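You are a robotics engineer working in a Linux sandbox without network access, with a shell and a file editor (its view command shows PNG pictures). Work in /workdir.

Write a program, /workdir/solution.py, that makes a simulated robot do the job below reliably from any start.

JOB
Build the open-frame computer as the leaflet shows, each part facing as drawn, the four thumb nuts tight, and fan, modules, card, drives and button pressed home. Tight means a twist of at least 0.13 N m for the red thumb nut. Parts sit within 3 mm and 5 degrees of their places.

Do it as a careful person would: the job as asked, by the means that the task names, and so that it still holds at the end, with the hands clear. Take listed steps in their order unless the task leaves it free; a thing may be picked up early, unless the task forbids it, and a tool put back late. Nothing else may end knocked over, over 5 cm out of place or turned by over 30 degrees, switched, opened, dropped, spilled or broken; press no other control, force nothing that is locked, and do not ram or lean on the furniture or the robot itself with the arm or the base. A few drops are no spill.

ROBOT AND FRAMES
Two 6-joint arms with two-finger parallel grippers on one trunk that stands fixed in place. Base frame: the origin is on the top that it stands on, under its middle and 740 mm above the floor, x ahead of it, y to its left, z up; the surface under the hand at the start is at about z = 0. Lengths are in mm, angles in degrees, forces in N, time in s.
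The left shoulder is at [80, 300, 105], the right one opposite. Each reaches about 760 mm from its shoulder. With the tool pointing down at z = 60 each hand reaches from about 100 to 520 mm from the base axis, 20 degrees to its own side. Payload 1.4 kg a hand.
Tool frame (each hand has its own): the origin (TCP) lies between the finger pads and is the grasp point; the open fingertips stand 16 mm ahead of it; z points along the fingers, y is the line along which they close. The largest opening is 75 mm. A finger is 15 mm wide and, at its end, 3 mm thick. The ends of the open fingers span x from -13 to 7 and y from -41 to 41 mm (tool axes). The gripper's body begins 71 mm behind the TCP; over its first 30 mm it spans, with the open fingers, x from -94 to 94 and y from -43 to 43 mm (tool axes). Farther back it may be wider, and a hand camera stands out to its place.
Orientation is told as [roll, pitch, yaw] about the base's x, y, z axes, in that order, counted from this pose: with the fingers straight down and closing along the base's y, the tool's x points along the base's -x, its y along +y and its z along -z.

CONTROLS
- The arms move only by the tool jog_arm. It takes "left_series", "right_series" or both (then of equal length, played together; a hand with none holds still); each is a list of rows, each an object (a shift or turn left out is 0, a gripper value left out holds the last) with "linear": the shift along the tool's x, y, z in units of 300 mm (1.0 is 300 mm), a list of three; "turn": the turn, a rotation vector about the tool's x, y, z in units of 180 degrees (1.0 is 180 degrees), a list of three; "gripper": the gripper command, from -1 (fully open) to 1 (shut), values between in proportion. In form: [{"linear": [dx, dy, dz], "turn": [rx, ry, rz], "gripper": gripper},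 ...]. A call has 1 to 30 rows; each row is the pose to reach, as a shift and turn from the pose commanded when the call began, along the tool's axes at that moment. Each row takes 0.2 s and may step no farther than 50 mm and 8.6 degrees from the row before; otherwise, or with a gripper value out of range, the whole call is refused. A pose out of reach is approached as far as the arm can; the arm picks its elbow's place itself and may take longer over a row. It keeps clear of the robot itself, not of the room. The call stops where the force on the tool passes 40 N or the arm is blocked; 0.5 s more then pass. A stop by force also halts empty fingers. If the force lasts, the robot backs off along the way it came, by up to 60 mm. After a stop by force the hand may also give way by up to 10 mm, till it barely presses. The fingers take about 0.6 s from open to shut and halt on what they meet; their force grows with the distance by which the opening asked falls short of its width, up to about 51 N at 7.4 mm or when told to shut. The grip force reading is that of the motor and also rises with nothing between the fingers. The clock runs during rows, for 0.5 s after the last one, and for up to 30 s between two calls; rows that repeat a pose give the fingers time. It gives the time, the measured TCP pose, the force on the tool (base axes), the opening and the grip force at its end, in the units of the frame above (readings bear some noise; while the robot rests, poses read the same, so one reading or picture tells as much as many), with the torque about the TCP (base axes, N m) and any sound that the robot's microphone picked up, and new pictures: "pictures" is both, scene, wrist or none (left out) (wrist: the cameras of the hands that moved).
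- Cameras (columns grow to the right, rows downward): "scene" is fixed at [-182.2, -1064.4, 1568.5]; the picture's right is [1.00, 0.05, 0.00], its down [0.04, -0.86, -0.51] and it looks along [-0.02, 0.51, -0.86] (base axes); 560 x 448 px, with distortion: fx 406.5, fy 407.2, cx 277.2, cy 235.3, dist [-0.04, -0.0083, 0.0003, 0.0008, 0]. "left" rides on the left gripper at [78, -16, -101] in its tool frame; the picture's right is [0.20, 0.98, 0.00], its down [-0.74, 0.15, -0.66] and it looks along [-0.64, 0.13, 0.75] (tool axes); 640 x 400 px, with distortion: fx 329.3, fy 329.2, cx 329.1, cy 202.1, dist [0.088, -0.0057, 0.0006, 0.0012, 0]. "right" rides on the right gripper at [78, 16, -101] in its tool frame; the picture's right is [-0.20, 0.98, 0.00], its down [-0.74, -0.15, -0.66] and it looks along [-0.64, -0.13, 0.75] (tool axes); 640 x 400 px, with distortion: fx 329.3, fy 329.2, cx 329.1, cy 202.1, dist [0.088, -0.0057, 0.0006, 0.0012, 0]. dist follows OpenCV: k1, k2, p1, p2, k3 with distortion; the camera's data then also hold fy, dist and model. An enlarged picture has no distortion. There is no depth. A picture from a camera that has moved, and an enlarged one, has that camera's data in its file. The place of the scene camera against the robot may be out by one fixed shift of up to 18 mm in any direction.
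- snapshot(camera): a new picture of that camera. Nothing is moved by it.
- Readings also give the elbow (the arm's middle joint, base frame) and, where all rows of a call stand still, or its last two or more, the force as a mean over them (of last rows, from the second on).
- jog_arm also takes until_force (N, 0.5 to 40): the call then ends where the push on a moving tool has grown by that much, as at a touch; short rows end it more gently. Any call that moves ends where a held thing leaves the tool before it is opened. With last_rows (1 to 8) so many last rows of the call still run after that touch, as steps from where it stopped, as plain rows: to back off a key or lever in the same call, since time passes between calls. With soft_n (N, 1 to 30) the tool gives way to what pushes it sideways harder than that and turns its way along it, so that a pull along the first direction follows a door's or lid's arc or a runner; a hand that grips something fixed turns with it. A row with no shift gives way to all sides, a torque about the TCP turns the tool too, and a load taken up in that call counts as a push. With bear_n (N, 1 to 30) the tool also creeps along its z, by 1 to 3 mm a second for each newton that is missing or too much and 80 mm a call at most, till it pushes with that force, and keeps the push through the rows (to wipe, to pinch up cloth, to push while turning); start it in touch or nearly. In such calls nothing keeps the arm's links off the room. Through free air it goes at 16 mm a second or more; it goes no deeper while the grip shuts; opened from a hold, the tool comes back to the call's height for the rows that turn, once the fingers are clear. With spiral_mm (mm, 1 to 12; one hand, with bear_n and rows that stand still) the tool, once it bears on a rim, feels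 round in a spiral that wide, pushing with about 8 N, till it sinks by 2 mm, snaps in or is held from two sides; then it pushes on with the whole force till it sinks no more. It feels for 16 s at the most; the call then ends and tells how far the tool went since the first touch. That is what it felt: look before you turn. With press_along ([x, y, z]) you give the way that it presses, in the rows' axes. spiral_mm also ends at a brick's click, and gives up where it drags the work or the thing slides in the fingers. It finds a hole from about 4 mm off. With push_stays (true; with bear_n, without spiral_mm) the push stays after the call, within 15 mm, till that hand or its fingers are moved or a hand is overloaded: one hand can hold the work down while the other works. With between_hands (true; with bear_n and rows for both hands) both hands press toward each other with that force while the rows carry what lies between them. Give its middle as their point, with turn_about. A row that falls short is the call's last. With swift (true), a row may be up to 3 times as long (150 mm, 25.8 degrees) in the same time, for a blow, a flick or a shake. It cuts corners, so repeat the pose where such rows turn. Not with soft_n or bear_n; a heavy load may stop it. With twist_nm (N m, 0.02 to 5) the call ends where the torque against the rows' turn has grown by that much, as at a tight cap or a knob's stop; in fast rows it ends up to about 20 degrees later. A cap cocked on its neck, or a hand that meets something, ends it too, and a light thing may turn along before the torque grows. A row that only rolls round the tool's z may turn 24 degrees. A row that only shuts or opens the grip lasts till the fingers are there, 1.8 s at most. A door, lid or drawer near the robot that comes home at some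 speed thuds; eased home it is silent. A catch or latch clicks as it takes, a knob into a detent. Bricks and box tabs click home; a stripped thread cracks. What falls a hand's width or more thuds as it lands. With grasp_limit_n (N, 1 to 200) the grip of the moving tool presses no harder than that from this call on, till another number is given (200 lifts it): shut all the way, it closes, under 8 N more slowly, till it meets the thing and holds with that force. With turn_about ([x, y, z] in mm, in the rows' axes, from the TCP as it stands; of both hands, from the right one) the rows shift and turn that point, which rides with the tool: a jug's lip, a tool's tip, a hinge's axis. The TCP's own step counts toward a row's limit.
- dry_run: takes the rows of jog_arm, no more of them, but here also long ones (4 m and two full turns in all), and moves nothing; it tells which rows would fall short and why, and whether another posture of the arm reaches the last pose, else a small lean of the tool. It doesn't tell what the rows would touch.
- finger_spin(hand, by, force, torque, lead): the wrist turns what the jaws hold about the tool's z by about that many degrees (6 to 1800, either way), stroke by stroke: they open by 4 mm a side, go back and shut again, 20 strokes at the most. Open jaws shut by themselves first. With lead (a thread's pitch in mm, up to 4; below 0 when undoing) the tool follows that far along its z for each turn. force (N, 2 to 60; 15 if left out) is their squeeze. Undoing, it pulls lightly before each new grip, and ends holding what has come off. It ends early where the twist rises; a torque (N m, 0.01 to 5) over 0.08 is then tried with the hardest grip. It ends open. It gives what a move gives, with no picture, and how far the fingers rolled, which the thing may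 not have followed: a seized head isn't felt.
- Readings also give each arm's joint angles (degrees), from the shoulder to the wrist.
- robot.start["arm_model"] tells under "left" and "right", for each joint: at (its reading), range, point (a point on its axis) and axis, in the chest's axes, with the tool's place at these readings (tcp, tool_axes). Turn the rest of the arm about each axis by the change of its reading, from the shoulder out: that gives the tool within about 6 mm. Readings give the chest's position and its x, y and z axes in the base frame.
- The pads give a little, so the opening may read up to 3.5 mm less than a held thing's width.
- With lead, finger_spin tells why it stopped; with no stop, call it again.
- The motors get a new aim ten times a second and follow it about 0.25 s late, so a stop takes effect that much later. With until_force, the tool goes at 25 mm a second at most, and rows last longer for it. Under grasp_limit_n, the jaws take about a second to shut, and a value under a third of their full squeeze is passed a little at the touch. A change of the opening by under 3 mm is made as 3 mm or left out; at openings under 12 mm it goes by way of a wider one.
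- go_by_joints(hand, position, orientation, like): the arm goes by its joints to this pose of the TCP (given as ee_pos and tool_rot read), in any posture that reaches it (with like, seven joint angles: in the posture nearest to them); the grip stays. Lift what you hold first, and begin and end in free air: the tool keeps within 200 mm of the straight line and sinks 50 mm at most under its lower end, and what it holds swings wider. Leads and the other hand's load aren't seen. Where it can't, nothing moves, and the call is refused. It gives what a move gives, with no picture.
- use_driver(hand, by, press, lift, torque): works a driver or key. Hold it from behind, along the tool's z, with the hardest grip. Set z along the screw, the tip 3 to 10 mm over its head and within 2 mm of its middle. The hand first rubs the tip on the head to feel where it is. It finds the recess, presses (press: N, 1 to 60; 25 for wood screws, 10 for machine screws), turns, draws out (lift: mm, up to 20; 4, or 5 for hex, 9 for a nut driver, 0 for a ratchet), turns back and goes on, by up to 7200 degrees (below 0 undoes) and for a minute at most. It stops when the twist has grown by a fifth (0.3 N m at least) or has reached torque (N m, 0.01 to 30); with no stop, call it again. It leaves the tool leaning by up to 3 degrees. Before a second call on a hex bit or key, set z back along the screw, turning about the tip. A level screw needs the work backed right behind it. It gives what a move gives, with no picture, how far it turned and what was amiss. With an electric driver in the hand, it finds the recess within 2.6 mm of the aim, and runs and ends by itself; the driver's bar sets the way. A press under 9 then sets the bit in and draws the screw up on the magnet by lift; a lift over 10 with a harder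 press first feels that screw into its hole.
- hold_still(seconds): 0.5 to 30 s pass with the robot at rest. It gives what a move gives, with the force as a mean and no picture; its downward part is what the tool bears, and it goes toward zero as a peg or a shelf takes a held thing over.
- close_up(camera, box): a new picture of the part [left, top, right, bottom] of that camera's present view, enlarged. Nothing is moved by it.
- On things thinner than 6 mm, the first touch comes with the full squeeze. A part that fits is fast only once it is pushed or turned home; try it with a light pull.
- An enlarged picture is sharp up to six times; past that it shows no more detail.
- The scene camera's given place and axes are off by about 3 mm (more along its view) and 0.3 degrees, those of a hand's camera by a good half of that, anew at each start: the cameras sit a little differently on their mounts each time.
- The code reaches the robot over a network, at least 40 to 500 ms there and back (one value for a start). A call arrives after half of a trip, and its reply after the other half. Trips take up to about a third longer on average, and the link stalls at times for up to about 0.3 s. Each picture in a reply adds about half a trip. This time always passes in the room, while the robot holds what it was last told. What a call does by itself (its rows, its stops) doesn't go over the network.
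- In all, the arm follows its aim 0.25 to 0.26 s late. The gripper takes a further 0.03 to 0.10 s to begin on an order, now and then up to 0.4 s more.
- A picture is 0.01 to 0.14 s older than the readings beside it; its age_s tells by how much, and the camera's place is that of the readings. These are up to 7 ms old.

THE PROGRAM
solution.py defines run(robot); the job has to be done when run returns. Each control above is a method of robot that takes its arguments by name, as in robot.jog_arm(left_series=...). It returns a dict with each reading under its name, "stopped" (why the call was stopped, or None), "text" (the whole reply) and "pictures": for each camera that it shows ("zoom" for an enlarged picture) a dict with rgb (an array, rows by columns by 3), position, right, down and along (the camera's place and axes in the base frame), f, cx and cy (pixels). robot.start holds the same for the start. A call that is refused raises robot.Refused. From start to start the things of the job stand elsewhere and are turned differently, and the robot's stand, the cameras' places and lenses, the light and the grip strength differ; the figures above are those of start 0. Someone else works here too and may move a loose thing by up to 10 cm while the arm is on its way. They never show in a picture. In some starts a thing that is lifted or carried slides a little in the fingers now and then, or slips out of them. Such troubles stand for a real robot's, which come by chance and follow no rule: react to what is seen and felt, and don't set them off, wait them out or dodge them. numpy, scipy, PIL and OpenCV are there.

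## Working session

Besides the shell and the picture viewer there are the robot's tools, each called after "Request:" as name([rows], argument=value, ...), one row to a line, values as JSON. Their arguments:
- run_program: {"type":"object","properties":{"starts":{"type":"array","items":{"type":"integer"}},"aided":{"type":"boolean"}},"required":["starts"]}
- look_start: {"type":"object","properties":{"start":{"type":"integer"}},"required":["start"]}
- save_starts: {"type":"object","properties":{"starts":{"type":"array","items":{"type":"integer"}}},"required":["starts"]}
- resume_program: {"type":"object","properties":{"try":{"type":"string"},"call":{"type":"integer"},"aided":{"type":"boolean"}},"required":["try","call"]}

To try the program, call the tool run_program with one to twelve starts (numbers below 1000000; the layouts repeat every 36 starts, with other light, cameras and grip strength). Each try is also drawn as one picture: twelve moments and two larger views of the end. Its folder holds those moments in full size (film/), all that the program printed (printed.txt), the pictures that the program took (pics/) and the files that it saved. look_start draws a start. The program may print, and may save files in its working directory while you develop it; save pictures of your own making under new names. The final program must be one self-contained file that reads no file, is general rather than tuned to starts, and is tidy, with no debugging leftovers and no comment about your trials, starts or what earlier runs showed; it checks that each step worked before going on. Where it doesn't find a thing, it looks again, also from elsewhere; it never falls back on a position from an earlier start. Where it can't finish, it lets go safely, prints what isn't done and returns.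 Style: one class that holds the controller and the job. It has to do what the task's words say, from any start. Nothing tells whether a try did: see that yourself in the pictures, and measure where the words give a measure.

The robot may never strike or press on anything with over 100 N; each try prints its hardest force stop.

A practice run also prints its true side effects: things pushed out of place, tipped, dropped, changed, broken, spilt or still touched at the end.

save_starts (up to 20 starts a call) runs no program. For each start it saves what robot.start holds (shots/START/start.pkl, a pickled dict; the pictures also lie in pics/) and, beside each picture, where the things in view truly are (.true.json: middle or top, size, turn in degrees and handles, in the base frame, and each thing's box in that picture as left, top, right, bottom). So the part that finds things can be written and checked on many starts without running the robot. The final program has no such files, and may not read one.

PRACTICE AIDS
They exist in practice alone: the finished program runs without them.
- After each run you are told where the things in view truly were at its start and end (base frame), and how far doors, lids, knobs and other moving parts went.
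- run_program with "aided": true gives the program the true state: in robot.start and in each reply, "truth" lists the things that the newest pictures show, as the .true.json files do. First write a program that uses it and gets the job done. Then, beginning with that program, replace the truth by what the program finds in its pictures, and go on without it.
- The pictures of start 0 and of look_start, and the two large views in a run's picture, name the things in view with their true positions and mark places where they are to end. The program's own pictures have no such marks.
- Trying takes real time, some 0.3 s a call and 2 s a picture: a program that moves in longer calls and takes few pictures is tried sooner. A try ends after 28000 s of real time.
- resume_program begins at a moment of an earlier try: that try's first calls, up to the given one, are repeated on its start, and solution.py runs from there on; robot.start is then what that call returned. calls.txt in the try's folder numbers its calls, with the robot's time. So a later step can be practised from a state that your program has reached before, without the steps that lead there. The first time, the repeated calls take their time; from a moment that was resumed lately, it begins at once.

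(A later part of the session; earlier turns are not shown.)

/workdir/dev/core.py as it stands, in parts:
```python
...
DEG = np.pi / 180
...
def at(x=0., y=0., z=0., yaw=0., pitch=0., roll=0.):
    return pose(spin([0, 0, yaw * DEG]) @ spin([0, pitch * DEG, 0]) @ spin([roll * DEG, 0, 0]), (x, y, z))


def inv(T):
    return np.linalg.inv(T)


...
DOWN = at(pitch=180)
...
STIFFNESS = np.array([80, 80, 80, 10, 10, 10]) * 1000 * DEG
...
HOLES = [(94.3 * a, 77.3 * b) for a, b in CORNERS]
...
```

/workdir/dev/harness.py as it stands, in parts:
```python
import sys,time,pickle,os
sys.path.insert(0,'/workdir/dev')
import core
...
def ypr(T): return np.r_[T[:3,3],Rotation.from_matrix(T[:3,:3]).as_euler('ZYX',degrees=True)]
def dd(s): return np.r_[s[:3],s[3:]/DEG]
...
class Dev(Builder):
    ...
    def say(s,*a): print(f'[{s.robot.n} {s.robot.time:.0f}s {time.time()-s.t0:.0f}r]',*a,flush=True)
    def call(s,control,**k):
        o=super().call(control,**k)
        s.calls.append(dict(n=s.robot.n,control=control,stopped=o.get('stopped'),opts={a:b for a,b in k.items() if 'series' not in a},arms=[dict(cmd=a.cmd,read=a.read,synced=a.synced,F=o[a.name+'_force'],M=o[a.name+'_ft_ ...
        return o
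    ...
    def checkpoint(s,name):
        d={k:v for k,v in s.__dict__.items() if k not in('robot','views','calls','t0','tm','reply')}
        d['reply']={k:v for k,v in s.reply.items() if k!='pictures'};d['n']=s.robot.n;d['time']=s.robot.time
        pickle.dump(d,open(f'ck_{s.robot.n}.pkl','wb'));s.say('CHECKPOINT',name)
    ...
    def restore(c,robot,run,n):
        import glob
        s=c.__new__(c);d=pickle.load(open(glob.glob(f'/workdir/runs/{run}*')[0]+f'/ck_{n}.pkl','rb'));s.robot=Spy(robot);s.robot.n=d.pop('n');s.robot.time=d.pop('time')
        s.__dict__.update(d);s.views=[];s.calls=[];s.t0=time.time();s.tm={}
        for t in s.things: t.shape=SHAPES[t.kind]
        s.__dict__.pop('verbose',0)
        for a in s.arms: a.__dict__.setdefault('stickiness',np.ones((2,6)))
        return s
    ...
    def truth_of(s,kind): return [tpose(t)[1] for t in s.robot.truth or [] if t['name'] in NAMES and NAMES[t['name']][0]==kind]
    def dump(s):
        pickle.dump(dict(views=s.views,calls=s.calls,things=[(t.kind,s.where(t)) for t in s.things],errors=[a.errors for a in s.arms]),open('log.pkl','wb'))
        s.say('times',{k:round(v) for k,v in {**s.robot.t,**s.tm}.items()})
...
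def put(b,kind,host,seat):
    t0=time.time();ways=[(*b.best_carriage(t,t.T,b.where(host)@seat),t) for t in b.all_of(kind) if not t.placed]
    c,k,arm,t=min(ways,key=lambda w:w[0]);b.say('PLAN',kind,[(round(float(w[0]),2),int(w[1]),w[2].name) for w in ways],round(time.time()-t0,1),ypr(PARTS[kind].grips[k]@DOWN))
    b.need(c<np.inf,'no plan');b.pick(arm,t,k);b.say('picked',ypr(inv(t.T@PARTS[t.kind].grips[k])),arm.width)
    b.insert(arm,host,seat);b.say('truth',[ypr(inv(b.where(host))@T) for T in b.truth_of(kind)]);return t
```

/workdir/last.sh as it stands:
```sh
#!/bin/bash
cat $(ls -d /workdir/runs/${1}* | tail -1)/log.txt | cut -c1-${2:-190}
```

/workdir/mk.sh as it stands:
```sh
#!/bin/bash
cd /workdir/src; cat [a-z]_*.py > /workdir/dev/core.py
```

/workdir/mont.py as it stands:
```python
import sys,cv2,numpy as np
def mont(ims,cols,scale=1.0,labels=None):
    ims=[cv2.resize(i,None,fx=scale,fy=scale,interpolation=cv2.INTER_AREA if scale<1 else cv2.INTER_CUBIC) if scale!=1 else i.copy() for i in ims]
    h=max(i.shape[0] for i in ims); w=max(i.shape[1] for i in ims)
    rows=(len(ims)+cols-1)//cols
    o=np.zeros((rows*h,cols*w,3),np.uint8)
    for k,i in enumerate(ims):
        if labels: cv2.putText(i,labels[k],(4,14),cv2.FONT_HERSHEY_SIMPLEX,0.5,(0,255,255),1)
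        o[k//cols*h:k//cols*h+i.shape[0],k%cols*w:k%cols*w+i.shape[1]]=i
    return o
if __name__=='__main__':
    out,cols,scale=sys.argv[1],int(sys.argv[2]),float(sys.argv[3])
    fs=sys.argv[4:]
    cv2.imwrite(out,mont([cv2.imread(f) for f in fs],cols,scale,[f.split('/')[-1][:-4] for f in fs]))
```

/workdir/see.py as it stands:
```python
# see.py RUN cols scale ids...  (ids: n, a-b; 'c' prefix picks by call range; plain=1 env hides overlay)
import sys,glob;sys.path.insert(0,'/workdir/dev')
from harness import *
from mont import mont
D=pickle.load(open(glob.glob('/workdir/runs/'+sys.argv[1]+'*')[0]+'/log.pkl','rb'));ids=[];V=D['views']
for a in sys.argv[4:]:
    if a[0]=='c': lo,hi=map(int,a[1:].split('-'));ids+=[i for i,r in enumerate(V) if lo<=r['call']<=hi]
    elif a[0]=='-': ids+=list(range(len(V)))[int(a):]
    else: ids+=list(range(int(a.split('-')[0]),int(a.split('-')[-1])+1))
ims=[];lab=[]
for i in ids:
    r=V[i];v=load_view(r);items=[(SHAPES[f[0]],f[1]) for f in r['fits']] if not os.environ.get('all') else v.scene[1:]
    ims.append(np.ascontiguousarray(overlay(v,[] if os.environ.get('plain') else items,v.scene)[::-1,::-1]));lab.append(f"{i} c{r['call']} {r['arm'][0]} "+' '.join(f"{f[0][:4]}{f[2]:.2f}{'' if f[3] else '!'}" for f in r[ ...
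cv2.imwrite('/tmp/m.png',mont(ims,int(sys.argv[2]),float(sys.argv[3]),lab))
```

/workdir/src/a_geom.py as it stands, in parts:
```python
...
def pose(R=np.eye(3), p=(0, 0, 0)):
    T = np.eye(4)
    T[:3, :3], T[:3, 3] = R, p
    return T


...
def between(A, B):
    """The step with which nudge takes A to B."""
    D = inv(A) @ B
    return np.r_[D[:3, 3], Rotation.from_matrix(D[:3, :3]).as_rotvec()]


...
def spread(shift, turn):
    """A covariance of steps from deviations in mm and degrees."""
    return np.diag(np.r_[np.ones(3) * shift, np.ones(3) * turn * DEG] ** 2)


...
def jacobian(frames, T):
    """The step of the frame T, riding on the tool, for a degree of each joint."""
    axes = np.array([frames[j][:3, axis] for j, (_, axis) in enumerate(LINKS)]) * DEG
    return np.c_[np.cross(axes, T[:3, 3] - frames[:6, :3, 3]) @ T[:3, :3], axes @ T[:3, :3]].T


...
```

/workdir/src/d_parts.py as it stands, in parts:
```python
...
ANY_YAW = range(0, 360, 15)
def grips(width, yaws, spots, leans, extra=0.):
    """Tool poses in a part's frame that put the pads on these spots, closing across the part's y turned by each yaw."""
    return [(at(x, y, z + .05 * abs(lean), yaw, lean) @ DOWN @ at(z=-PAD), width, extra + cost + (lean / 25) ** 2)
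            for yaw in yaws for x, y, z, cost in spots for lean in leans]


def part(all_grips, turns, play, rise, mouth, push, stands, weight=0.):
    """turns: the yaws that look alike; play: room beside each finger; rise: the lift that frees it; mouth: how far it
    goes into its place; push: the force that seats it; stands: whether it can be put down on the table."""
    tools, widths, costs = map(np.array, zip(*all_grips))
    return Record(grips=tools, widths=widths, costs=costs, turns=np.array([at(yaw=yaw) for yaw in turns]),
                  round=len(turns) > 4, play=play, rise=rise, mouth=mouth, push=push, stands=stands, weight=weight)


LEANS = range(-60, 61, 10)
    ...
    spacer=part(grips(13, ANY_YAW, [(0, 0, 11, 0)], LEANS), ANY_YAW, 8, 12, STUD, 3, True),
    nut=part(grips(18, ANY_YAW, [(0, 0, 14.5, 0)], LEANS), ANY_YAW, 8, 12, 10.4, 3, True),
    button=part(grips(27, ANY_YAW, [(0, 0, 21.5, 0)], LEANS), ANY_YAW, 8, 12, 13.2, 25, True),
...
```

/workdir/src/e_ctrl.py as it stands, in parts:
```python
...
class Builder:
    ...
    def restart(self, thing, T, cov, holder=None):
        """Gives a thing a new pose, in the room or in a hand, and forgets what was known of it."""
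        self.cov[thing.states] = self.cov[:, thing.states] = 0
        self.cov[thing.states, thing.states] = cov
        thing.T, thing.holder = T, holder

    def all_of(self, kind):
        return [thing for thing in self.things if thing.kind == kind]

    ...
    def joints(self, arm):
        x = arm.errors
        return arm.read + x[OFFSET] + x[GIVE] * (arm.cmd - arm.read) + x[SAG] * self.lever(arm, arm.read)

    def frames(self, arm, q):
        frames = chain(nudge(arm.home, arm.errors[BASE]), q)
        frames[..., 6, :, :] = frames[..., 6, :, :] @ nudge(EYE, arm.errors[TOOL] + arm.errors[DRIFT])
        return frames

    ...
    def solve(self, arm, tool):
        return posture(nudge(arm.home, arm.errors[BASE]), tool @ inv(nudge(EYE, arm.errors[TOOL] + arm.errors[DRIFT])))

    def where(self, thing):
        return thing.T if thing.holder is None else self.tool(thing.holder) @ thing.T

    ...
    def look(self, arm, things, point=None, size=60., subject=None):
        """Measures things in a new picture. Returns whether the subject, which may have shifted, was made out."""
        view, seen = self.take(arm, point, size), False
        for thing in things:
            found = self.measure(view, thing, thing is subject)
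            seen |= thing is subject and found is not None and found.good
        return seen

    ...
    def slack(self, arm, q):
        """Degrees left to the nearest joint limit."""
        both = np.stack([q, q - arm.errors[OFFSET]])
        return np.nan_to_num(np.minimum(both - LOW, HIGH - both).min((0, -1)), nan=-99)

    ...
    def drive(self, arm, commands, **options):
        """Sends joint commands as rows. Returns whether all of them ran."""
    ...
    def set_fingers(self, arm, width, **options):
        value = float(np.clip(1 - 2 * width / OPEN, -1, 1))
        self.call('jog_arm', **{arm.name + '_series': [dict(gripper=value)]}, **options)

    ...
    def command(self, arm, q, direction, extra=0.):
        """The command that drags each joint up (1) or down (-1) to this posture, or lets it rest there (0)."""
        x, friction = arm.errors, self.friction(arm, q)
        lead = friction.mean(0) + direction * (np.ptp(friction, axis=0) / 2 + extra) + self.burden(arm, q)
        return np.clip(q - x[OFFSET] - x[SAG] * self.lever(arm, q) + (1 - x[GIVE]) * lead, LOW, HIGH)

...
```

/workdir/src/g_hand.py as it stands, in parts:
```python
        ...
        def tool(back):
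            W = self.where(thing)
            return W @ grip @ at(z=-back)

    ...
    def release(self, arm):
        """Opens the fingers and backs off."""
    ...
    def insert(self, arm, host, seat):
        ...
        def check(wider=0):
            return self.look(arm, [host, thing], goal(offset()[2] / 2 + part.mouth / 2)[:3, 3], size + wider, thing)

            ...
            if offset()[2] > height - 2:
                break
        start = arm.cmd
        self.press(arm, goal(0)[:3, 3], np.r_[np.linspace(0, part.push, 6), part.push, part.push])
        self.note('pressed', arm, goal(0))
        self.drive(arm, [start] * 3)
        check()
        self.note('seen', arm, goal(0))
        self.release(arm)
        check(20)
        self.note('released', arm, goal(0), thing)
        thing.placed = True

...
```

```bash
cd /workdir; ./last.sh
```

```text
[206 346s 0r] PLAN board [(1.39, 2, 'left')] 0.0 [  0.44  63.8   21.36   0.   -10.     0.  ]
    v0 spacer score 0.18 n 37 step [ 0.06 -0.12  0.02 -0.14 -0.1   0.  ] BAD
[219 373s 8r]    settle 3 3 [ 1.02 -0.14 -1.31 -0.16  0.1  -0.29] -> [-0.88  0.53 -0.83 -0.31 -0.98 -0.38]
[222 377s 10r] picked [-1.72  0.13 -0.8  -0.25 -1.   -0.31] 42.8
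[226 386s 15r]   hover board [-1.13 -1.7   6.93 -0.35 -0.01 -0.04] F [0.5, -0.4, -3.7] w 42.8 v5
[233 394s 18r]    settle 6 6 [-0.57 -1.84  7.92 -0.33 -0.06 -0.05] -> [ 0.19  0.63  7.6   0.   -0.68  0.1 ]
[239 401s 21r]    settle 5 5 [ 1.32  0.01  7.77 -0.03 -0.66 -0.04] -> [ 0.41  0.92  7.36  0.12 -0.58  0.  ]
[241 403s 22r]    settle 1 1 [ 1.3   0.39  7.79  0.05 -0.67 -0.06] -> [ 0.59  0.79  7.45  0.11 -0.66 -0.01]
[241 403s 22r]   settled board [ 0.59  0.79  6.45  0.11 -0.66 -0.01] F [-1.2, 0.3, -3.6] w 42.8 v8
[242 405s 23r]   dipped board [-0.4  -0.15 -3.19 -1.3   0.39  0.03] F [-1.1, 1.1, -2.3] w 42.8 v8
[243 405s 24r]   seen board [ 0.28 -0.52 -3.88 -1.42  0.45 -0.14] F [-1.1, 1.1, -2.3] w 42.8 v9
[244 407s 25r]   down board [ 0.12 -0.26  0.74 -0.18  0.   -0.08] F [3.9, -2.0, -2.0] w 42.8 v9
[245 409s 27r]   pressed board [ 0.21 -0.44  0.93 -0.02 -0.04 -0.02] F [5.4, -2.5, 2.5] w 42.8 v9
[247 410s 28r]   seen board [ 0.54 -0.54  0.77  0.05 -0.07  0.  ] F [4.7, -2.8, -0.3] w 42.8 v10
[250 414s 31r]   released board [-0.04 -0.63  0.86 -0.01 -0.02  0.17] F [-1.6, 1.6, -2.1] w 54.8 v11
[250 414s 31r] truth [array([-51.31,  -0.65,  18.38,   0.2 ,   0.04,  -0.06])]
[250 414s 31r] CHECKPOINT board
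[250 414s 32r] PLAN nut [(1.61, 81, 'right'), (1.61, 3, 'right'), (0.58, 5, 'left'), (0.81, 6, 'left')] 1.5 [ -1.56   0.    23.86   0.   -10.     0.  ]
[261 432s 37r]    settle 4 4 [ 0.35  0.72 -1.61 -0.01 -0.23 -0.3 ] -> [-0.13  0.13 -1.33  0.28 -0.44 -0.19]
[264 435s 39r] picked [-0.2  -0.06 -1.4  -0.05 -1.37  0.25] 16.8
[268 443s 43r]   hover nut [ 0.14 -1.57  5.84 -0.41 -0.29  0.15] F [-0.1, 0.0, 0.5] w 16.8 v17
[270 444s 44r]    settle 1 1 [ 0.53 -1.08  6.64 -0.52 -0.12  0.11] -> [ 1.34 -1.46  6.51 -0.52 -0.38  2.17]
[271 444s 44r]   settled nut [ 1.44 -1.36  5.4  -0.73 -0.3   2.09] F [1.1, -1.2, 1.3] w 16.8 v19
[272 447s 45r]   dipped nut [ 0.   -0.38  0.23  1.03  2.06  2.11] F [-2.7, 0.8, 9.6] w 16.8 v19
[273 447s 46r]   seen nut [ 0.42 -0.25 -0.22  0.93  2.06  2.14] F [-2.7, 0.8, 9.6] w 16.8 v20
[274 449s 47r]   hover nut [ 0.71  0.3   6.82 -0.19 -0.17  0.06] F [0.7, 0.4, 0.1] w 16.8 v20
[279 455s 49r]    settle 4 4 [ 1.12  0.45  7.69 -0.35 -0.07 -0.11] -> [ 1.93 -1.3   7.86 -0.41 -0.63  3.4 ]
[285 462s 52r]    settle 5 5 [ 2.48 -0.53  7.6  -0.53 -0.55  3.47] -> [ 1.7  -1.33  7.78 -0.4  -0.62  2.51]
[286 462s 52r]   settled nut [ 1.69 -1.24  6.48 -0.56 -0.48  2.4 ] F [0.9, 0.4, -0.4] w 16.8 v23
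[287 464s 53r]   dipped nut [-0.13 -0.25 -0.63  1.43  2.03  2.44] F [-3.3, 0.5, 8.2] w 16.8 v23
[288 464s 54r]   seen nut [-0.19 -0.2  -0.79  1.35  2.11  2.44] F [-3.3, 0.5, 8.2] w 16.8 v24
[289 466s 54r]   hover nut [ 0.07 -0.01  6.72 -0.1  -0.02 -0.38] F [-0.7, 1.2, -1.1] w 16.8 v24
[293 470s 56r]    settle 3 3 [ 0.02  0.3   7.78 -0.3   0.04 -0.48] -> [ 1.81 -0.84  8.1  -0.09 -0.75  3.76]
[297 475s 58r]    settle 3 3 [ 2.33 -0.16  7.76 -0.24 -0.71  3.74] -> [ 1.92 -1.34  7.79 -0.38 -0.77  4.39]
[298 475s 58r]   settled nut [ 2.21 -0.9   6.72 -0.54 -0.69  4.31] F [2.4, -0.5, -0.9] w 16.8 v27
[299 477s 59r]   dipped nut [ 0.47  1.06 -0.7   1.57  1.91  4.56] F [-2.1, -0.4, 7.6] w 16.8 v27
[300 477s 60r]   seen nut [ 0.54  0.82 -0.83  1.51  1.95  4.59] F [-2.1, -0.4, 7.6] w 16.8 v28
[301 480s 61r]   hover nut [ 1.54  0.14  5.09  0.28 -0.12  0.3 ] F [0.4, -0.9, 0.1] w 16.8 v28
[303 481s 61r]    settle 1 1 [ 1.65  0.56  6.17  0.05 -0.11  0.18] -> [ 1.27 -1.11  6.37 -0.19 -0.2   1.63]
[304 481s 62r]   settled nut [ 1.6  -0.67  5.17 -0.33 -0.13  1.59] F [0.9, -0.9, 0.3] w 16.8 v30
[305 484s 63r]   dipped nut [-0.26  0.53 -0.98  1.82  2.57  1.66] F [-2.0, 1.4, 7.8] w 16.8 v30
[306 484s 63r]   seen nut [-0.05  0.52 -1.05  1.7   2.61  1.66] F [-2.0, 1.4, 7.8] w 16.8 v31
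[307 486s 64r]   hover nut [ 1.73  0.06  6.24 -0.02 -0.05  0.15] F [-0.9, -1.3, -0.5] w 16.8 v31
[309 487s 65r]    settle 1 1 [ 1.54 -0.01  7.14 -0.21  0.05 -0.03] -> [ 1.23 -1.43  6.92 -0.31 -0.11  0.93]
[311 489s 66r]    settle 1 1 [ 1.53 -0.91  6.94 -0.47 -0.01  0.87] -> [ 1.37 -1.34  6.79 -0.5  -0.11  1.09]
[313 490s 67r]    settle 1 1 [ 1.6  -0.98  6.84 -0.58 -0.02  1.04] -> [ 1.55 -1.25  6.69 -0.57 -0.12  1.2 ]
[313 490s 67r]   settled nut [ 1.55 -1.25  5.69 -0.57 -0.12  1.2 ] F [1.9, -0.2, -0.8] w 16.8 v34
[314 492s 68r]   dipped nut [-0.47  0.24 -1.22  1.46  2.63  1.21] F [-2.1, 0.5, 7.5] w 16.8 v34
[315 492s 68r]   seen nut [-0.23  0.12 -1.19  1.37  2.63  1.17] F [-2.1, 0.5, 7.5] w 16.8 v35
[316 495s 69r]   hover nut [ 0.74 -1.14  6.3  -0.15 -0.03 -0.07] F [-0.5, 0.0, -0.3] w 16.8 v35
[321 500s 71r]    settle 4 4 [ 0.96 -0.63  7.19 -0.23  0.04 -0.05] -> [ 1.81 -1.12  7.26 -0.3  -0.33  2.33]
[322 500s 72r]   settled nut [ 2.06 -1.02  6.3  -0.38 -0.2   2.26] F [0.6, 0.1, -0.5] w 16.8 v37
[323 503s 73r]   dipped nut [-0.12  0.36 -1.48  1.72  2.33  2.46] F [-2.9, -1.0, 8.9] w 16.8 v37
[324 503s 73r]   seen nut [ 0.15  0.24 -1.32  1.73  2.39  2.4 ] F [-2.9, -1.0, 8.9] w 16.8 v38
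[325 504s 74r]   down nut [-0.65 -0.54  9.13 -0.61 -0.81 -0.22] F [0.2, 0.8, 11.8] w 16.8 v38
[326 507s 75r]   pressed nut [-0.61 -0.4   9.08 -0.53 -0.85 -0.55] F [0.9, 2.0, 14.8] w 16.8 v38
[328 508s 76r]   seen nut [-0.1  -0.34  9.35 -0.73 -0.82 -0.59] F [0.6, 0.9, 11.8] w 16.8 v39
    v40 nut score 0.05 n 123 step [-1.67  0.31 -1.02 -1.14 -1.08  0.02] BAD
[331 511s 78r]   released nut [-0.14 -0.38  9.42 -0.71 -0.81 -0.58] F [0.5, 0.2, -0.6] w 33.8 v40
[331 511s 78r] truth [array([ -90.24, -130.47,  -37.15,   51.82,   -0.3 ,   -0.39])]
[331 511s 78r] CHECKPOINT nut
[331 511s 78r] times {'jog_arm': 51, 'snapshot': 2, 'close_up': 16, 'route': 0, 'fit': 6}
```

```bash
cd /workdir; python - <<'E'
p='src/d_parts.py';s=open(p).read()
s=s.replace("nut=part(grips(18, ANY_YAW, [(0, 0, 14.5, 0)], LEANS), ANY_YAW, 8, 12, 10.4, 3, True)","nut=part(grips(18, ANY_YAW, [(0, 0, 14.5, 0)], [0]), ANY_YAW, 8, 12, 3, 3, True)")
open(p,'w').write(s)
p='src/g_hand.py';s=open(p).read()
s=s.replace("""        self.release(arm)
        check(20)""","""        if thing.kind == 'nut':
            return
        self.release(arm)
        check(20)""")
open(p,'w').write(s)
E
./mk.sh
cat > solution.py <<'E'
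import sys; sys.path.insert(0,'/workdir/dev')
from harness import *
def run(robot):
    b=Dev.restore(robot,'018_start21',250);b.cheat=True;b.verbose=1
    try:
        fr=b.all_of('frame')[0];bo=b.all_of('board')[0]
        t=put(b,'nut',bo,at(*HOLES[0],9.3));arm=t.holder
        b.checkpoint('nut')
        W=b.where(t);arm.held=None;b.restart(t,W,spread(.5,1))
        for it in range(4):
            print(arm.read)
            r=b.call('finger_spin',hand=arm.name,by=720,force=15,torque=.2,lead=1.5);arm.cmd=arm.read;print(r['text'])
            b.cov[t.states,t.states]+=spread([.2,.2,3],.2)
            b.look(arm,[bo,t],t.T[:3,3]+[0,0,5],70,t);b.say(ypr(inv(bo.T)@t.T),ypr(inv(t.T)@b.tool(arm)@DOWN),[ypr(inv(bo.T)@T) for T in b.truth_of('nut')])
    finally: b.dump()
E
```

```text
(no output)
```

Request:
resume_program(try="018_start21", call=250, aided=true)

```text
start 21: the program ran to its end; ended at 481 s after 35 calls; force stops 0; side effects: none; picture: runs/019_start21/film.png
truly, at the start (base frame, mm): open frame middle [304.0, 52.0, 23.0], turned -88.0 degrees; green motherboard middle [305.0, 353.0, 36.0], turned -89.0 degrees; white spacer middle [496.0, -165.0, 8.0], turned 57.0 degrees; white spacer middle [415.0, -162.0, 8.0], turned 138.0 degrees; red thumb nut middle [393.0, -204.0, 10.0], turned -73.0 degrees; red thumb nut middle [389.0, -319.0, 10.0], turned -37.0 degrees; heat sink fan middle [272.0, 607.0, 8.0], turned 88.0 degrees; ram module middle [529.0, 335.0, 21.0], turned -121.0 degrees; ram module middle [562.0, 315.0, 21.0], turned -121.0 degrees; graphics card middle [280.0, -466.0, 42.0], turned -117.0 degrees; solid-state drive middle [409.0, 527.0, 54.0], turned -111.0 degrees; solid-state drive middle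 [423.0, 565.0, 54.0], turned -111.0 degrees; start button middle [483.0, -120.0, 12.0], turned 91.0 degrees; module stand middle [546.0, 325.0, 5.0], turned -121.0 degrees; card stand middle [283.0, -469.0, 8.0], turned -117.0 degrees; drive stand middle [416.0, 546.0, 11.0], turned -111.0 degrees
truly, at the end (base frame, mm): open frame middle [304.0, 52.0, 23.0], turned -88.0 degrees; green motherboard middle [302.0, 104.0, 48.0], turned -88.0 degrees; white spacer middle [382.0, 206.0, 24.0], turned 76.0 degrees; white spacer middle [222.0, 196.0, 24.0], turned -130.0 degrees; red thumb nut middle [233.0, 245.0, 8.0], turned 137.0 degrees; heat sink fan middle [272.0, 607.0, 8.0], turned 88.0 degrees; ram module middle [562.0, 315.0, 21.0], turned -121.0 degrees; graphics card middle [280.0, -466.0, 42.0], turned -117.0 degrees; solid-state drive middle [409.0, 527.0, 54.0], turned -111.0 degrees; solid-state drive middle [423.0, 565.0, 54.0], turned -111.0 degrees; motherboard rest middle [305.0, 353.0, 10.0], turned -89.0 degrees; card stand middle [283.0, -469.0, 8.0], turned -117.0 degrees; module stand middle [546.0, 325.0, 5.0], turned -121.0 degrees; drive stand middle [416.0, 546.0, 11.0], turned -111.0 degrees; computer leaflet middle [632.0, 10.0, 133.0], turned -90.0 degrees
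```

```bash
cd /workdir; ./last.sh "" 420 | grep -v '^\(left\|right\|chest\)_\?[ejtgap ]'
```

```text
[250 414s 0r] PLAN nut [(inf, 0, 'left'), (inf, 0, 'left'), (1.16, 7, 'left'), (0.9, 0, 'left')] 0.2 [-0.   0.  23.5  0.  -0.   0. ]
[257 427s 4r]    settle 1 1 [ 0.3   2.01 -0.43  0.05  0.1  -0.13] -> [ 0.34  1.76 -0.37  0.19 -0.24  0.11]
[261 432s 6r]    settle 2 2 [-0.28 -0.84 -2.99  0.32 -0.15 -0.2 ] -> [ 0.53  0.24 -1.36  0.01 -0.3   0.5 ]
[264 435s 7r] picked [ 0.38 -0.12 -1.76 -0.   -1.33  0.08] 16.8
    v4 module_stand score 0.24 n 21 step [-0.03 -0.01  0.09  0.01  0.01  0.  ] BAD
[268 444s 11r]   hover nut [ 0.21 -1.25  6.03 -0.41 -0.11 -0.14] F [0.2, -0.3, 0.1] w 16.8 v5
[271 446s 12r]    settle 2 2 [ 0.4  -1.04  6.04 -0.53 -0.03 -0.17] -> [ 1.37 -1.27  6.1  -0.43 -0.16  2.49]
[272 446s 13r]   settled nut [ 1.64 -1.11  4.4  -0.55 -0.11  2.42] F [1.4, 0.3, -0.1] w 16.8 v7
[273 449s 14r]   dipped nut [-1.   -0.02 -3.11  1.07  2.43  2.31] F [-1.6, 0.2, 5.8] w 16.8 v7
[274 449s 14r]   seen nut [-0.9  -0.13 -3.22  1.    2.43  2.32] F [-1.6, 0.2, 5.8] w 16.8 v8
[275 451s 15r]   pressed nut [-0.71  0.4  -0.18  1.    2.44  2.46] F [-1.5, 0.1, 8.1] w 16.8 v8
[277 452s 17r]   seen nut [-0.94 -0.13 -0.3   0.97  2.5   2.29] F [-1.3, 0.7, 6.1] w 16.8 v9
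[277 452s 17r] truth [array([-92.79, -78.48,  10.96,  92.87,  -0.06,  -0.26])]
[277 452s 17r] CHECKPOINT nut
[-26.17  -5.31  32.54  65.9    0.56 -33.31]
  STOP 278 finger_spin the grip shut on nothing
  # 278 fingers rolled: 140.0
  # 278 strokes: 2
time: 473.5
left_force: [0.3, 0.8, 1.2]
left_mean force: [0.3, -0.11, 0.9]
left_ft_torque: [-0.01, 0.01, -0.03]
right_force: [0.3, -1.4, 1.2]
right_mean force: [0.06, -0.21, 0.03]
right_ft_torque: [0.02, -0.01, 0.01]
fingers rolled: 140.0
strokes: 2
stopped: the grip shut on nothing
    v10 nut score 0.14 n 63 step [-0.11 -0.32 -0.67 -1.37 -0.37  0.  ] BAD
[279 474s 23r] [-94.21 -78.25   8.95  92.31   2.45   1.02] [ 3.28 -6.4  23.52 43.56 -0.25 -1.06] [array([-143.06,  -62.51,  -37.28, -135.14,    0.25,    0.11])]
[-21.05  -9.22  36.44  66.12  -0.17 -71.73]
  STOP 280 finger_spin the jaws are shut, and hold nothing
  # 280 fingers rolled: 0.0
  # 280 strokes: 0
time: 475.9
left_force: [0.3, -0.6, 0.9]
left_mean force: [0.33, -0.16, 1.0]
left_ft_torque: [-0.03, 0.02, 0.01]
right_force: [0.6, -0.7, -0.2]
right_mean force: [-0.18, -0.03, 0.03]
right_ft_torque: [0.02, -0.02, 0.01]
fingers rolled: 0.0
strokes: 0
stopped: the jaws are shut, and hold nothing
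    v11 nut score 0.18 n 54 step [-0.68  0.19  6.2  -0.56 -0.23  0.01] BAD
[281 476s 24r] [-94.22 -78.25   8.92  92.3    2.43   1.02] [ 3.17 -6.24 23.22 43.54 -0.3  -1.06] [array([-143.07,  -62.49,  -37.31, -135.14,    0.27,    0.1 ])]
[-21.04  -9.23  36.49  66.1   -0.17 -71.72]
  STOP 282 finger_spin the jaws are shut, and hold nothing
  # 282 fingers rolled: 0.0
  # 282 strokes: 0
time: 478.3
left_force: [-0.2, 0.7, 0.8]
left_mean force: [0.35, -0.16, 0.97]
left_ft_torque: [0.01, 0.02, 0.01]
right_force: [-0.6, 0.4, 0.0]
right_mean force: [-0.29, -0.02, 0.01]
right_ft_torque: [0.02, 0.02, -0.01]
fingers rolled: 0.0
strokes: 0
stopped: the jaws are shut, and hold nothing
    v12 nut score 0.23 n 48 step [ 0.44 -0.01  8.87 -0.66  0.1  -0.01] BAD
[283 478s 26r] [-94.23 -78.24   8.89  92.3    2.42   1.02] [ 3.11 -6.18 23.05 43.52 -0.33 -1.04] [array([-143.08,  -62.47,  -37.33, -135.14,    0.28,    0.09])]
[-21.04  -9.2   36.5   66.1   -0.17 -71.72]
  STOP 284 finger_spin the jaws are shut, and hold nothing
  # 284 fingers rolled: 0.0
  # 284 strokes: 0
time: 480.7
left_force: [0.3, -0.5, 0.7]
left_mean force: [0.32, -0.16, 0.56]
left_ft_torque: [-0.01, 0.01, 0.01]
right_force: [0.0, -0.8, -0.6]
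right_mean force: [-0.09, -0.02, -0.06]
right_ft_torque: [-0.02, 0.02, -0.01]
fingers rolled: 0.0
strokes: 0
stopped: the jaws are shut, and hold nothing
    v13 nut score 0.18 n 56 step [-0.89 -0.05  6.5  -0.09 -0.28  0.01] BAD
[285 481s 27r] [-94.24 -78.24   8.86  92.3    2.4    1.02] [ 2.92 -6.12 22.89 43.48 -0.35 -1.02] [array([-143.09,  -62.45,  -37.35, -135.14,    0.29,    0.07])]
[285 481s 27r] times {'jog_arm': 10, 'snapshot': 1, 'close_up': 5, 'finger_spin': 7, 'route': 0, 'fit': 2}
```

```bash
cd /workdir; cat > solution.py <<'E'
import sys; sys.path.insert(0,'/workdir/dev')
from harness import *
def sweep(b,arm,A,T,angles,push=0):
    q=b.solve(arm,np.array([A@at(yaw=-a)@T for a in angles]));assert b.slack(arm,q).min()>0,b.slack(arm,q)
    last=b.joints(arm);cm=[]
    for g in q:
        d=np.clip((g-last)/.1,-1,1);last=g
        cm.append(b.command(arm,g,d)-push*jacobian(b.frames(arm,g),pose(p=A[:3,3]))[2]/DEG/STIFFNESS)
    b.drive(arm,cm+cm[-1:]);r=b.reply
    b.say('sweep',angles[-1],dd(between(A@at(yaw=-angles[-1])@T,b.tool(arm))),'F',r['left_force'],r['left_ft_torque'],arm.cmd-arm.read,arm.width,arm.read[5])
def run(robot):
    b=Dev.restore(robot,'019_start21',277);b.cheat=True;b.verbose=1
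    try:
        fr=b.all_of('frame')[0];bo=b.all_of('board')[0];arm=b.arms[0];t=arm.held
        def see():
            b.look(arm,[bo,t],b.where(t)[:3,3]+[0,0,5],70,t);b.say(ypr(inv(bo.T)@b.where(t)),[ypr(inv(bo.T)@T) for T in b.truth_of('nut')])
        A=bo.T@at(*HOLES[0],9.3);yaw=ypr(inv(A)@b.tool(arm)@DOWN)[3];T=at(z=23.5+1,yaw=yaw)@DOWN
        sweep(b,arm,A,T,[0,0,0],4);see()
        for a0,a1 in((0,60),(60,130)):
            sweep(b,arm,A,T,np.linspace(a0,a1,11),4);see()
        sweep(b,arm,A,T,[130]*3,0);see()
        b.set_fingers(arm,30);W=b.where(t);arm.held=None;b.restart(t,W,spread(.5,1));see()
        for it in range(5):
            A=bo.T@at(*HOLES[0],(inv(bo.T)@t.T)[2,3])
            sweep(b,arm,A,T,np.linspace(130,-60,27));see()
            b.set_fingers(arm,0,grasp_limit_n=20)
            sweep(b,arm,A,T,np.linspace(-60,130,27))
            b.set_fingers(arm,30);b.cov[t.states,t.states]+=spread([.2,.2,1.5],.2);see()
        b.checkpoint('nut')
    finally: b.dump()
E
```

```text
(no output)
```

Request:
resume_program(try="019_start21", call=277, aided=true)

```text
start 21: the program ran to its end; ended at 547 s after 40 calls; force stops 0; side effects: none; picture: runs/020_start21/film.png
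truly, at the start (base frame, mm): open frame middle [304.0, 52.0, 23.0], turned -88.0 degrees; green motherboard middle [305.0, 353.0, 36.0], turned -89.0 degrees; white spacer middle [496.0, -165.0, 8.0], turned 57.0 degrees; white spacer middle [415.0, -162.0, 8.0], turned 138.0 degrees; red thumb nut middle [393.0, -204.0, 10.0], turned -73.0 degrees; red thumb nut middle [389.0, -319.0, 10.0], turned -37.0 degrees; heat sink fan middle [272.0, 607.0, 8.0], turned 88.0 degrees; ram module middle [529.0, 335.0, 21.0], turned -121.0 degrees; ram module middle [562.0, 315.0, 21.0], turned -121.0 degrees; graphics card middle [280.0, -466.0, 42.0], turned -117.0 degrees; solid-state drive middle [409.0, 527.0, 54.0], turned -111.0 degrees; solid-state drive middle [423.0, 565.0, 54.0], turned -111.0 degrees; start button middle [483.0, -120.0, 12.0], turned 91.0 degrees; module stand middle [546.0, 325.0, 5.0], turned -121.0 degrees; card stand middle [283.0, -469.0, 8.0], turned -117.0 degrees; drive stand middle [416.0, 546.0, 11.0], turned -111.0 degrees
truly, at the end (base frame, mm): open frame middle [304.0, 52.0, 23.0], turned -88.0 degrees; green motherboard middle [302.0, 104.0, 48.0], turned -88.0 degrees; white spacer middle [222.0, 196.0, 24.0], turned -130.0 degrees; heat sink middle [179.0, -282.0, 18.0], turned 96.0 degrees; red thumb nut middle [435.0, 70.0, 10.0], turned -36.0 degrees; red thumb nut middle [393.0, -204.0, 10.0], turned -73.0 degrees; red thumb nut middle [147.0, 205.0, 8.0], turned 107.0 degrees; red thumb nut middle [389.0, -319.0, 10.0], turned -37.0 degrees; heat sink fan middle [272.0, 607.0, 8.0], turned 88.0 degrees; graphics card middle [280.0, -466.0, 42.0], turned -117.0 degrees; solid-state drive middle [409.0, 527.0, 54.0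], turned -111.0 degrees; start button middle [483.0, -120.0, 12.0], turned 91.0 degrees; motherboard rest middle [305.0, 353.0, 10.0], turned -89.0 degrees; card stand middle [283.0, -469.0, 8.0], turned -117.0 degrees; module stand middle [546.0, 325.0, 5.0], turned -121.0 degrees; drive stand middle [416.0, 546.0, 11.0], turned -111.0 degrees
```

```bash
cd /workdir; ./last.sh "" 220
```

```text
[278 454s 1r] sweep 0 [ 0.69 -0.38 -0.41 -0.51  0.2  -0.06] F [2.0, -0.8, 5.3] [0.03, 0.05, 0.02] [ 0.27  0.06  0.73 -1.26  0.13  0.39] 16.8 -33.274882342070114
[279 454s 1r] [-94.29 -78.08   9.11  92.21   1.57   0.4 ] [array([ 39.39, 132.83, -34.05,  51.86,  -0.26,  -0.15]), array([311.63,  80.62, -32.84,  14.86,  -0.29,   0.04]), array([-93.81, -78.44,  10.9 ,  92.86,  -0.1 , 
[280 457s 3r] sweep 60.0 [ 1.01 -1.15 -1.3  -0.2   0.03 -0.66] F [2.3, -2.3, 6.0] [0.02, -0.08, 0.05] [-0.38 -0.19  1.22 -0.97 -0.46  1.39] 16.8 15.677301202636635
[281 457s 4r] [-94.19 -78.81   9.63  32.91   1.56   0.1 ] [array([ 39.39, 132.84, -34.11,  51.88,  -0.25,  -0.14]), array([311.65,  80.71, -32.96,  14.88,  -0.28,   0.03]), array([-94.73, -78.43,  10.88,  32.88,  -0.28, 
[282 460s 6r] sweep 130.0 [ 2.11 -1.7  -1.6  -0.39  0.13 -0.83] F [1.4, -1.2, 6.4] [-0.04, -0.04, 0.07] [-0.6   0.33  1.18  0.25 -1.23  1.3 ] 16.8 77.49578402314503
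[283 460s 6r] [-95.74 -78.34   9.79 -36.83   1.87   0.3 ] [array([ 39.32, 132.86, -34.1 ,  51.92,  -0.25,  -0.07]), array([311.61,  80.95, -33.23,  14.92,  -0.24,   0.09]), array([-96.56, -77.47,  10.85, -36.08,  -0.08, 
[284 462s 7r] sweep 130 [ 0.15 -1.76 -1.3  -0.19  0.39 -0.12] F [0.1, 1.2, 0.2] [-0.04, 0.03, -0.06] [ 0.29  0.42 -0.3  -0.26 -0.37  0.45] 16.8 77.88635624363737
[285 462s 8r] [-94.98 -78.9    9.35 -37.63   1.88   0.31] [array([ 39.33, 132.87, -34.07,  51.91,  -0.27,  -0.09]), array([311.62,  80.89, -33.1 ,  14.91,  -0.27,   0.1 ]), array([-96.62, -77.44,  10.78, -37.09,  -0.09, 
    v4 nut score 0.07 n 124 step [-0.03 -0.44 -0.17 -0.4  -1.31  0.  ] BAD
[287 463s 9r] [-96.49 -77.73   9.27 -37.27   1.8    0.26] [array([ 39.31, 132.86, -34.12,  51.91,  -0.24,  -0.09]), array([311.6 ,  80.91, -33.22,  14.91,  -0.25,   0.08]), array([-100.54,  -76.29,    5.84,  -14.09,   -0
[288 470s 11r] sweep -60.0 [-0.14  0.19 -2.13  0.42 -0.08  0.66] F [2.5, -1.7, 1.1] [-0.01, -0.04, -0.04] [ 0.19 -0.34  0.82  0.55 -0.07 -1.47] 29.8 -85.4111686050667
    v5 nut score 0.03 n 154 step [ 0.3   0.65 -0.22 -0.5   0.7   0.  ] BAD
[289 470s 12r] [-96.54 -77.71   9.11 -37.28   1.8    0.3 ] [array([ 39.3 , 132.88, -34.12,  51.91,  -0.28,  -0.09]), array([311.58,  80.91, -33.12,  14.91,  -0.28,   0.1 ]), array([-106.11, -149.99,  -37.55, -165.09,    
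[291 479s 13r] sweep 130.0 [ 0.93 -0.52 -2.16 -0.09  0.2  -0.49] F [1.1, -1.7, 2.0] [0.02, -0.09, 0.01] [-0.38 -0.67  0.91  0.39 -0.26  1.24] 0.0 77.74783943437637
    v6 nut score 0.04 n 123 step [-0.12 -0.02  0.59  0.15 -0.57 -0.01] BAD
[293 480s 14r] [-96.5  -77.75   9.15 -37.26   1.82   0.28] [array([ 39.24, 132.89, -34.15,  51.93,  -0.26,  -0.06]), array([311.54,  81.01, -33.3 ,  14.93,  -0.25,   0.1 ]), array([-106.07, -150.03,  -37.5 , -165.07,    
[294 486s 15r] sweep -60.0 [ 0.76 -1.   -0.47  0.19 -0.01  0.94] F [1.6, -2.0, 0.7] [0.0, -0.01, -0.05] [ 0.5  -0.87  0.91  0.76 -0.06 -1.36] 30.0 -85.3936630990471
    v7 nut score 0.07 n 155 step [ 1.1   0.68 -3.58 -0.58  0.95  0.02] BAD
[295 486s 16r] [-96.56 -77.73   9.09 -37.26   1.83   0.3 ] [array([ 39.2 , 132.91, -34.14,  51.92,  -0.28,  -0.06]), array([311.5 ,  81.02, -33.27,  14.92,  -0.26,   0.12]), array([-106.13, -150.  ,  -37.58, -165.08,    
[297 496s 17r] sweep 130.0 [ 1.05  0.54 -0.53  0.04  0.24 -0.41] F [2.6, -1.0, 2.1] [-0.03, -0.02, 0.03] [-0.37 -1.06  0.95  0.61 -0.27  1.21] 0.1 77.96138930124764
    v8 nut score 0.04 n 125 step [-0.07 -0.12 -0.8   0.06 -0.   -0.  ] BAD
[299 496s 18r] [-96.51 -77.77   9.15 -37.24   1.84   0.27] [array([ 39.18, 132.91, -34.19,  51.94,  -0.25,  -0.05]), array([311.49,  81.08, -33.42,  14.94,  -0.23,   0.11]), array([-106.08, -150.04,  -37.51, -165.06,    
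[300 503s 20r] sweep -60.0 [-0.82 -0.9  -1.28  0.28  0.05  0.61] F [1.0, -1.9, 1.0] [0.02, -0.04, -0.02] [ 0.05 -0.71  0.99  0.6  -0.05 -1.65] 30.1 -85.23301089047486
    v9 nut score 0.06 n 157 step [ 0.81  0.2  -4.25 -0.24  0.79  0.02] BAD
[301 503s 20r] [-96.54 -77.75   9.06 -37.24   1.84   0.29] [array([ 39.16, 132.93, -34.19,  51.94,  -0.27,  -0.05]), array([311.47,  81.1 , -33.37,  14.94,  -0.25,   0.12]), array([-106.1 , -150.02,  -37.61, -165.06,    
[303 512s 22r] sweep 130.0 [ 1.73 -0.19 -0.77  0.07  0.16 -0.69] F [1.7, -1.2, 1.5] [-0.02, -0.03, 0.02] [-0.58 -0.94  0.85  0.58 -0.22  1.21] 0.0 77.98397825623282
    v10 nut score 0.04 n 123 step [-0.17  0.07  0.59 -0.1  -0.45 -0.01] BAD
[305 513s 23r] [-96.51 -77.78   9.12 -37.23   1.85   0.28] [array([ 39.13, 132.92, -34.2 ,  51.95,  -0.25,  -0.04]), array([311.46,  81.15, -33.48,  14.95,  -0.22,   0.12]), array([-106.07, -150.06,  -37.54, -165.05,    
[306 520s 24r] sweep -60.0 [-2.31  0.13 -0.84  0.38  0.01  0.52] F [2.6, -1.6, -0.1] [-0.01, -0.04, -0.03] [-0.27 -0.47  0.79  0.61 -0.04 -1.94] 30.0 -84.90159333592055
    v11 nut score 0.06 n 158 step [ 0.75 -0.03 -4.23  0.04  1.04  0.01] BAD
[307 520s 25r] [-96.51 -77.78   9.05 -37.23   1.85   0.29] [array([ 39.14, 132.94, -34.22,  51.95,  -0.27,  -0.04]), array([311.46,  81.17, -33.45,  14.95,  -0.24,   0.13]), array([-106.06, -150.05,  -37.62, -165.05,    
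[309 529s 26r] sweep 130.0 [ 1.51  0.2  -1.54 -0.25  0.09 -0.59] F [2.4, -0.9, 0.8] [-0.03, -0.02, 0.03] [-0.64 -0.64  0.78  0.67 -0.22  1.  ] 0.0 78.06654857140545
    v12 nut score 0.06 n 122 step [-0.78  1.16 -2.85  0.87  1.98 -0.05] BAD
[311 530s 27r] [-96.48 -77.8    9.09 -37.22   1.85   0.27] [array([ 39.12, 132.93, -34.25,  51.96,  -0.25,  -0.03]), array([311.45,  81.2 , -33.55,  14.96,  -0.22,   0.12]), array([-106.04, -150.07,  -37.57, -165.04,    
[312 537s 28r] sweep -60.0 [ 1.18 -0.68  0.28  0.37  0.12  0.44] F [2.7, -0.7, 0.8] [-0.01, -0.04, -0.06] [ 0.45 -0.59  0.57  0.94  0.04 -1.04] 30.0 -85.79451561976617
    v13 nut score 0.06 n 155 step [ 0.7   0.41 -5.54  0.77  0.01  0.  ] BAD
[313 537s 29r] [-96.51 -77.78   9.04 -37.23   1.85   0.28] [array([ 39.11, 132.95, -34.25,  51.96,  -0.26,  -0.03]), array([311.44,  81.2 , -33.53,  14.96,  -0.23,   0.13]), array([-106.06, -150.05,  -37.64, -165.04,    
[315 546s 30r] sweep 130.0 [ 2.6   0.43 -2.   -0.01 -0.01 -0.54] F [2.1, -0.4, 1.2] [0.01, -0.06, 0.0] [-0.87 -0.85  1.11  0.34 -0.06  0.71] 0.4 78.56857475069721
    v14 nut score 0.04 n 124 step [-0.11 -0.14 -0.97  0.76  0.13  0.  ] BAD
[317 547s 31r] [-96.49 -77.79   9.08 -37.22   1.86   0.27] [array([ 39.1 , 132.94, -34.28,  51.96,  -0.24,  -0.03]), array([311.43,  81.22, -33.61,  14.96,  -0.21,   0.12]), array([-106.05, -150.07,  -37.58, -165.04,    
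[317 547s 31r] CHECKPOINT nut
[317 547s 31r] times {'jog_arm': 21, 'close_up': 6, 'fit': 4}
```

```bash
cd /workdir; python see.py 019 3 .72 3 5 6 7 8 9; cp /tmp/m.png /tmp/m1.png; python see.py 020 3 .72 0 1 2 3 4 5; python -c "
import cv2,numpy as np
a,b=cv2.imread('/tmp/m1.png'),cv2.imread('/tmp/m.png');cv2.imwrite('/tmp/m.png',np.vstack([a,b]))"
```

```text
(no output)
```

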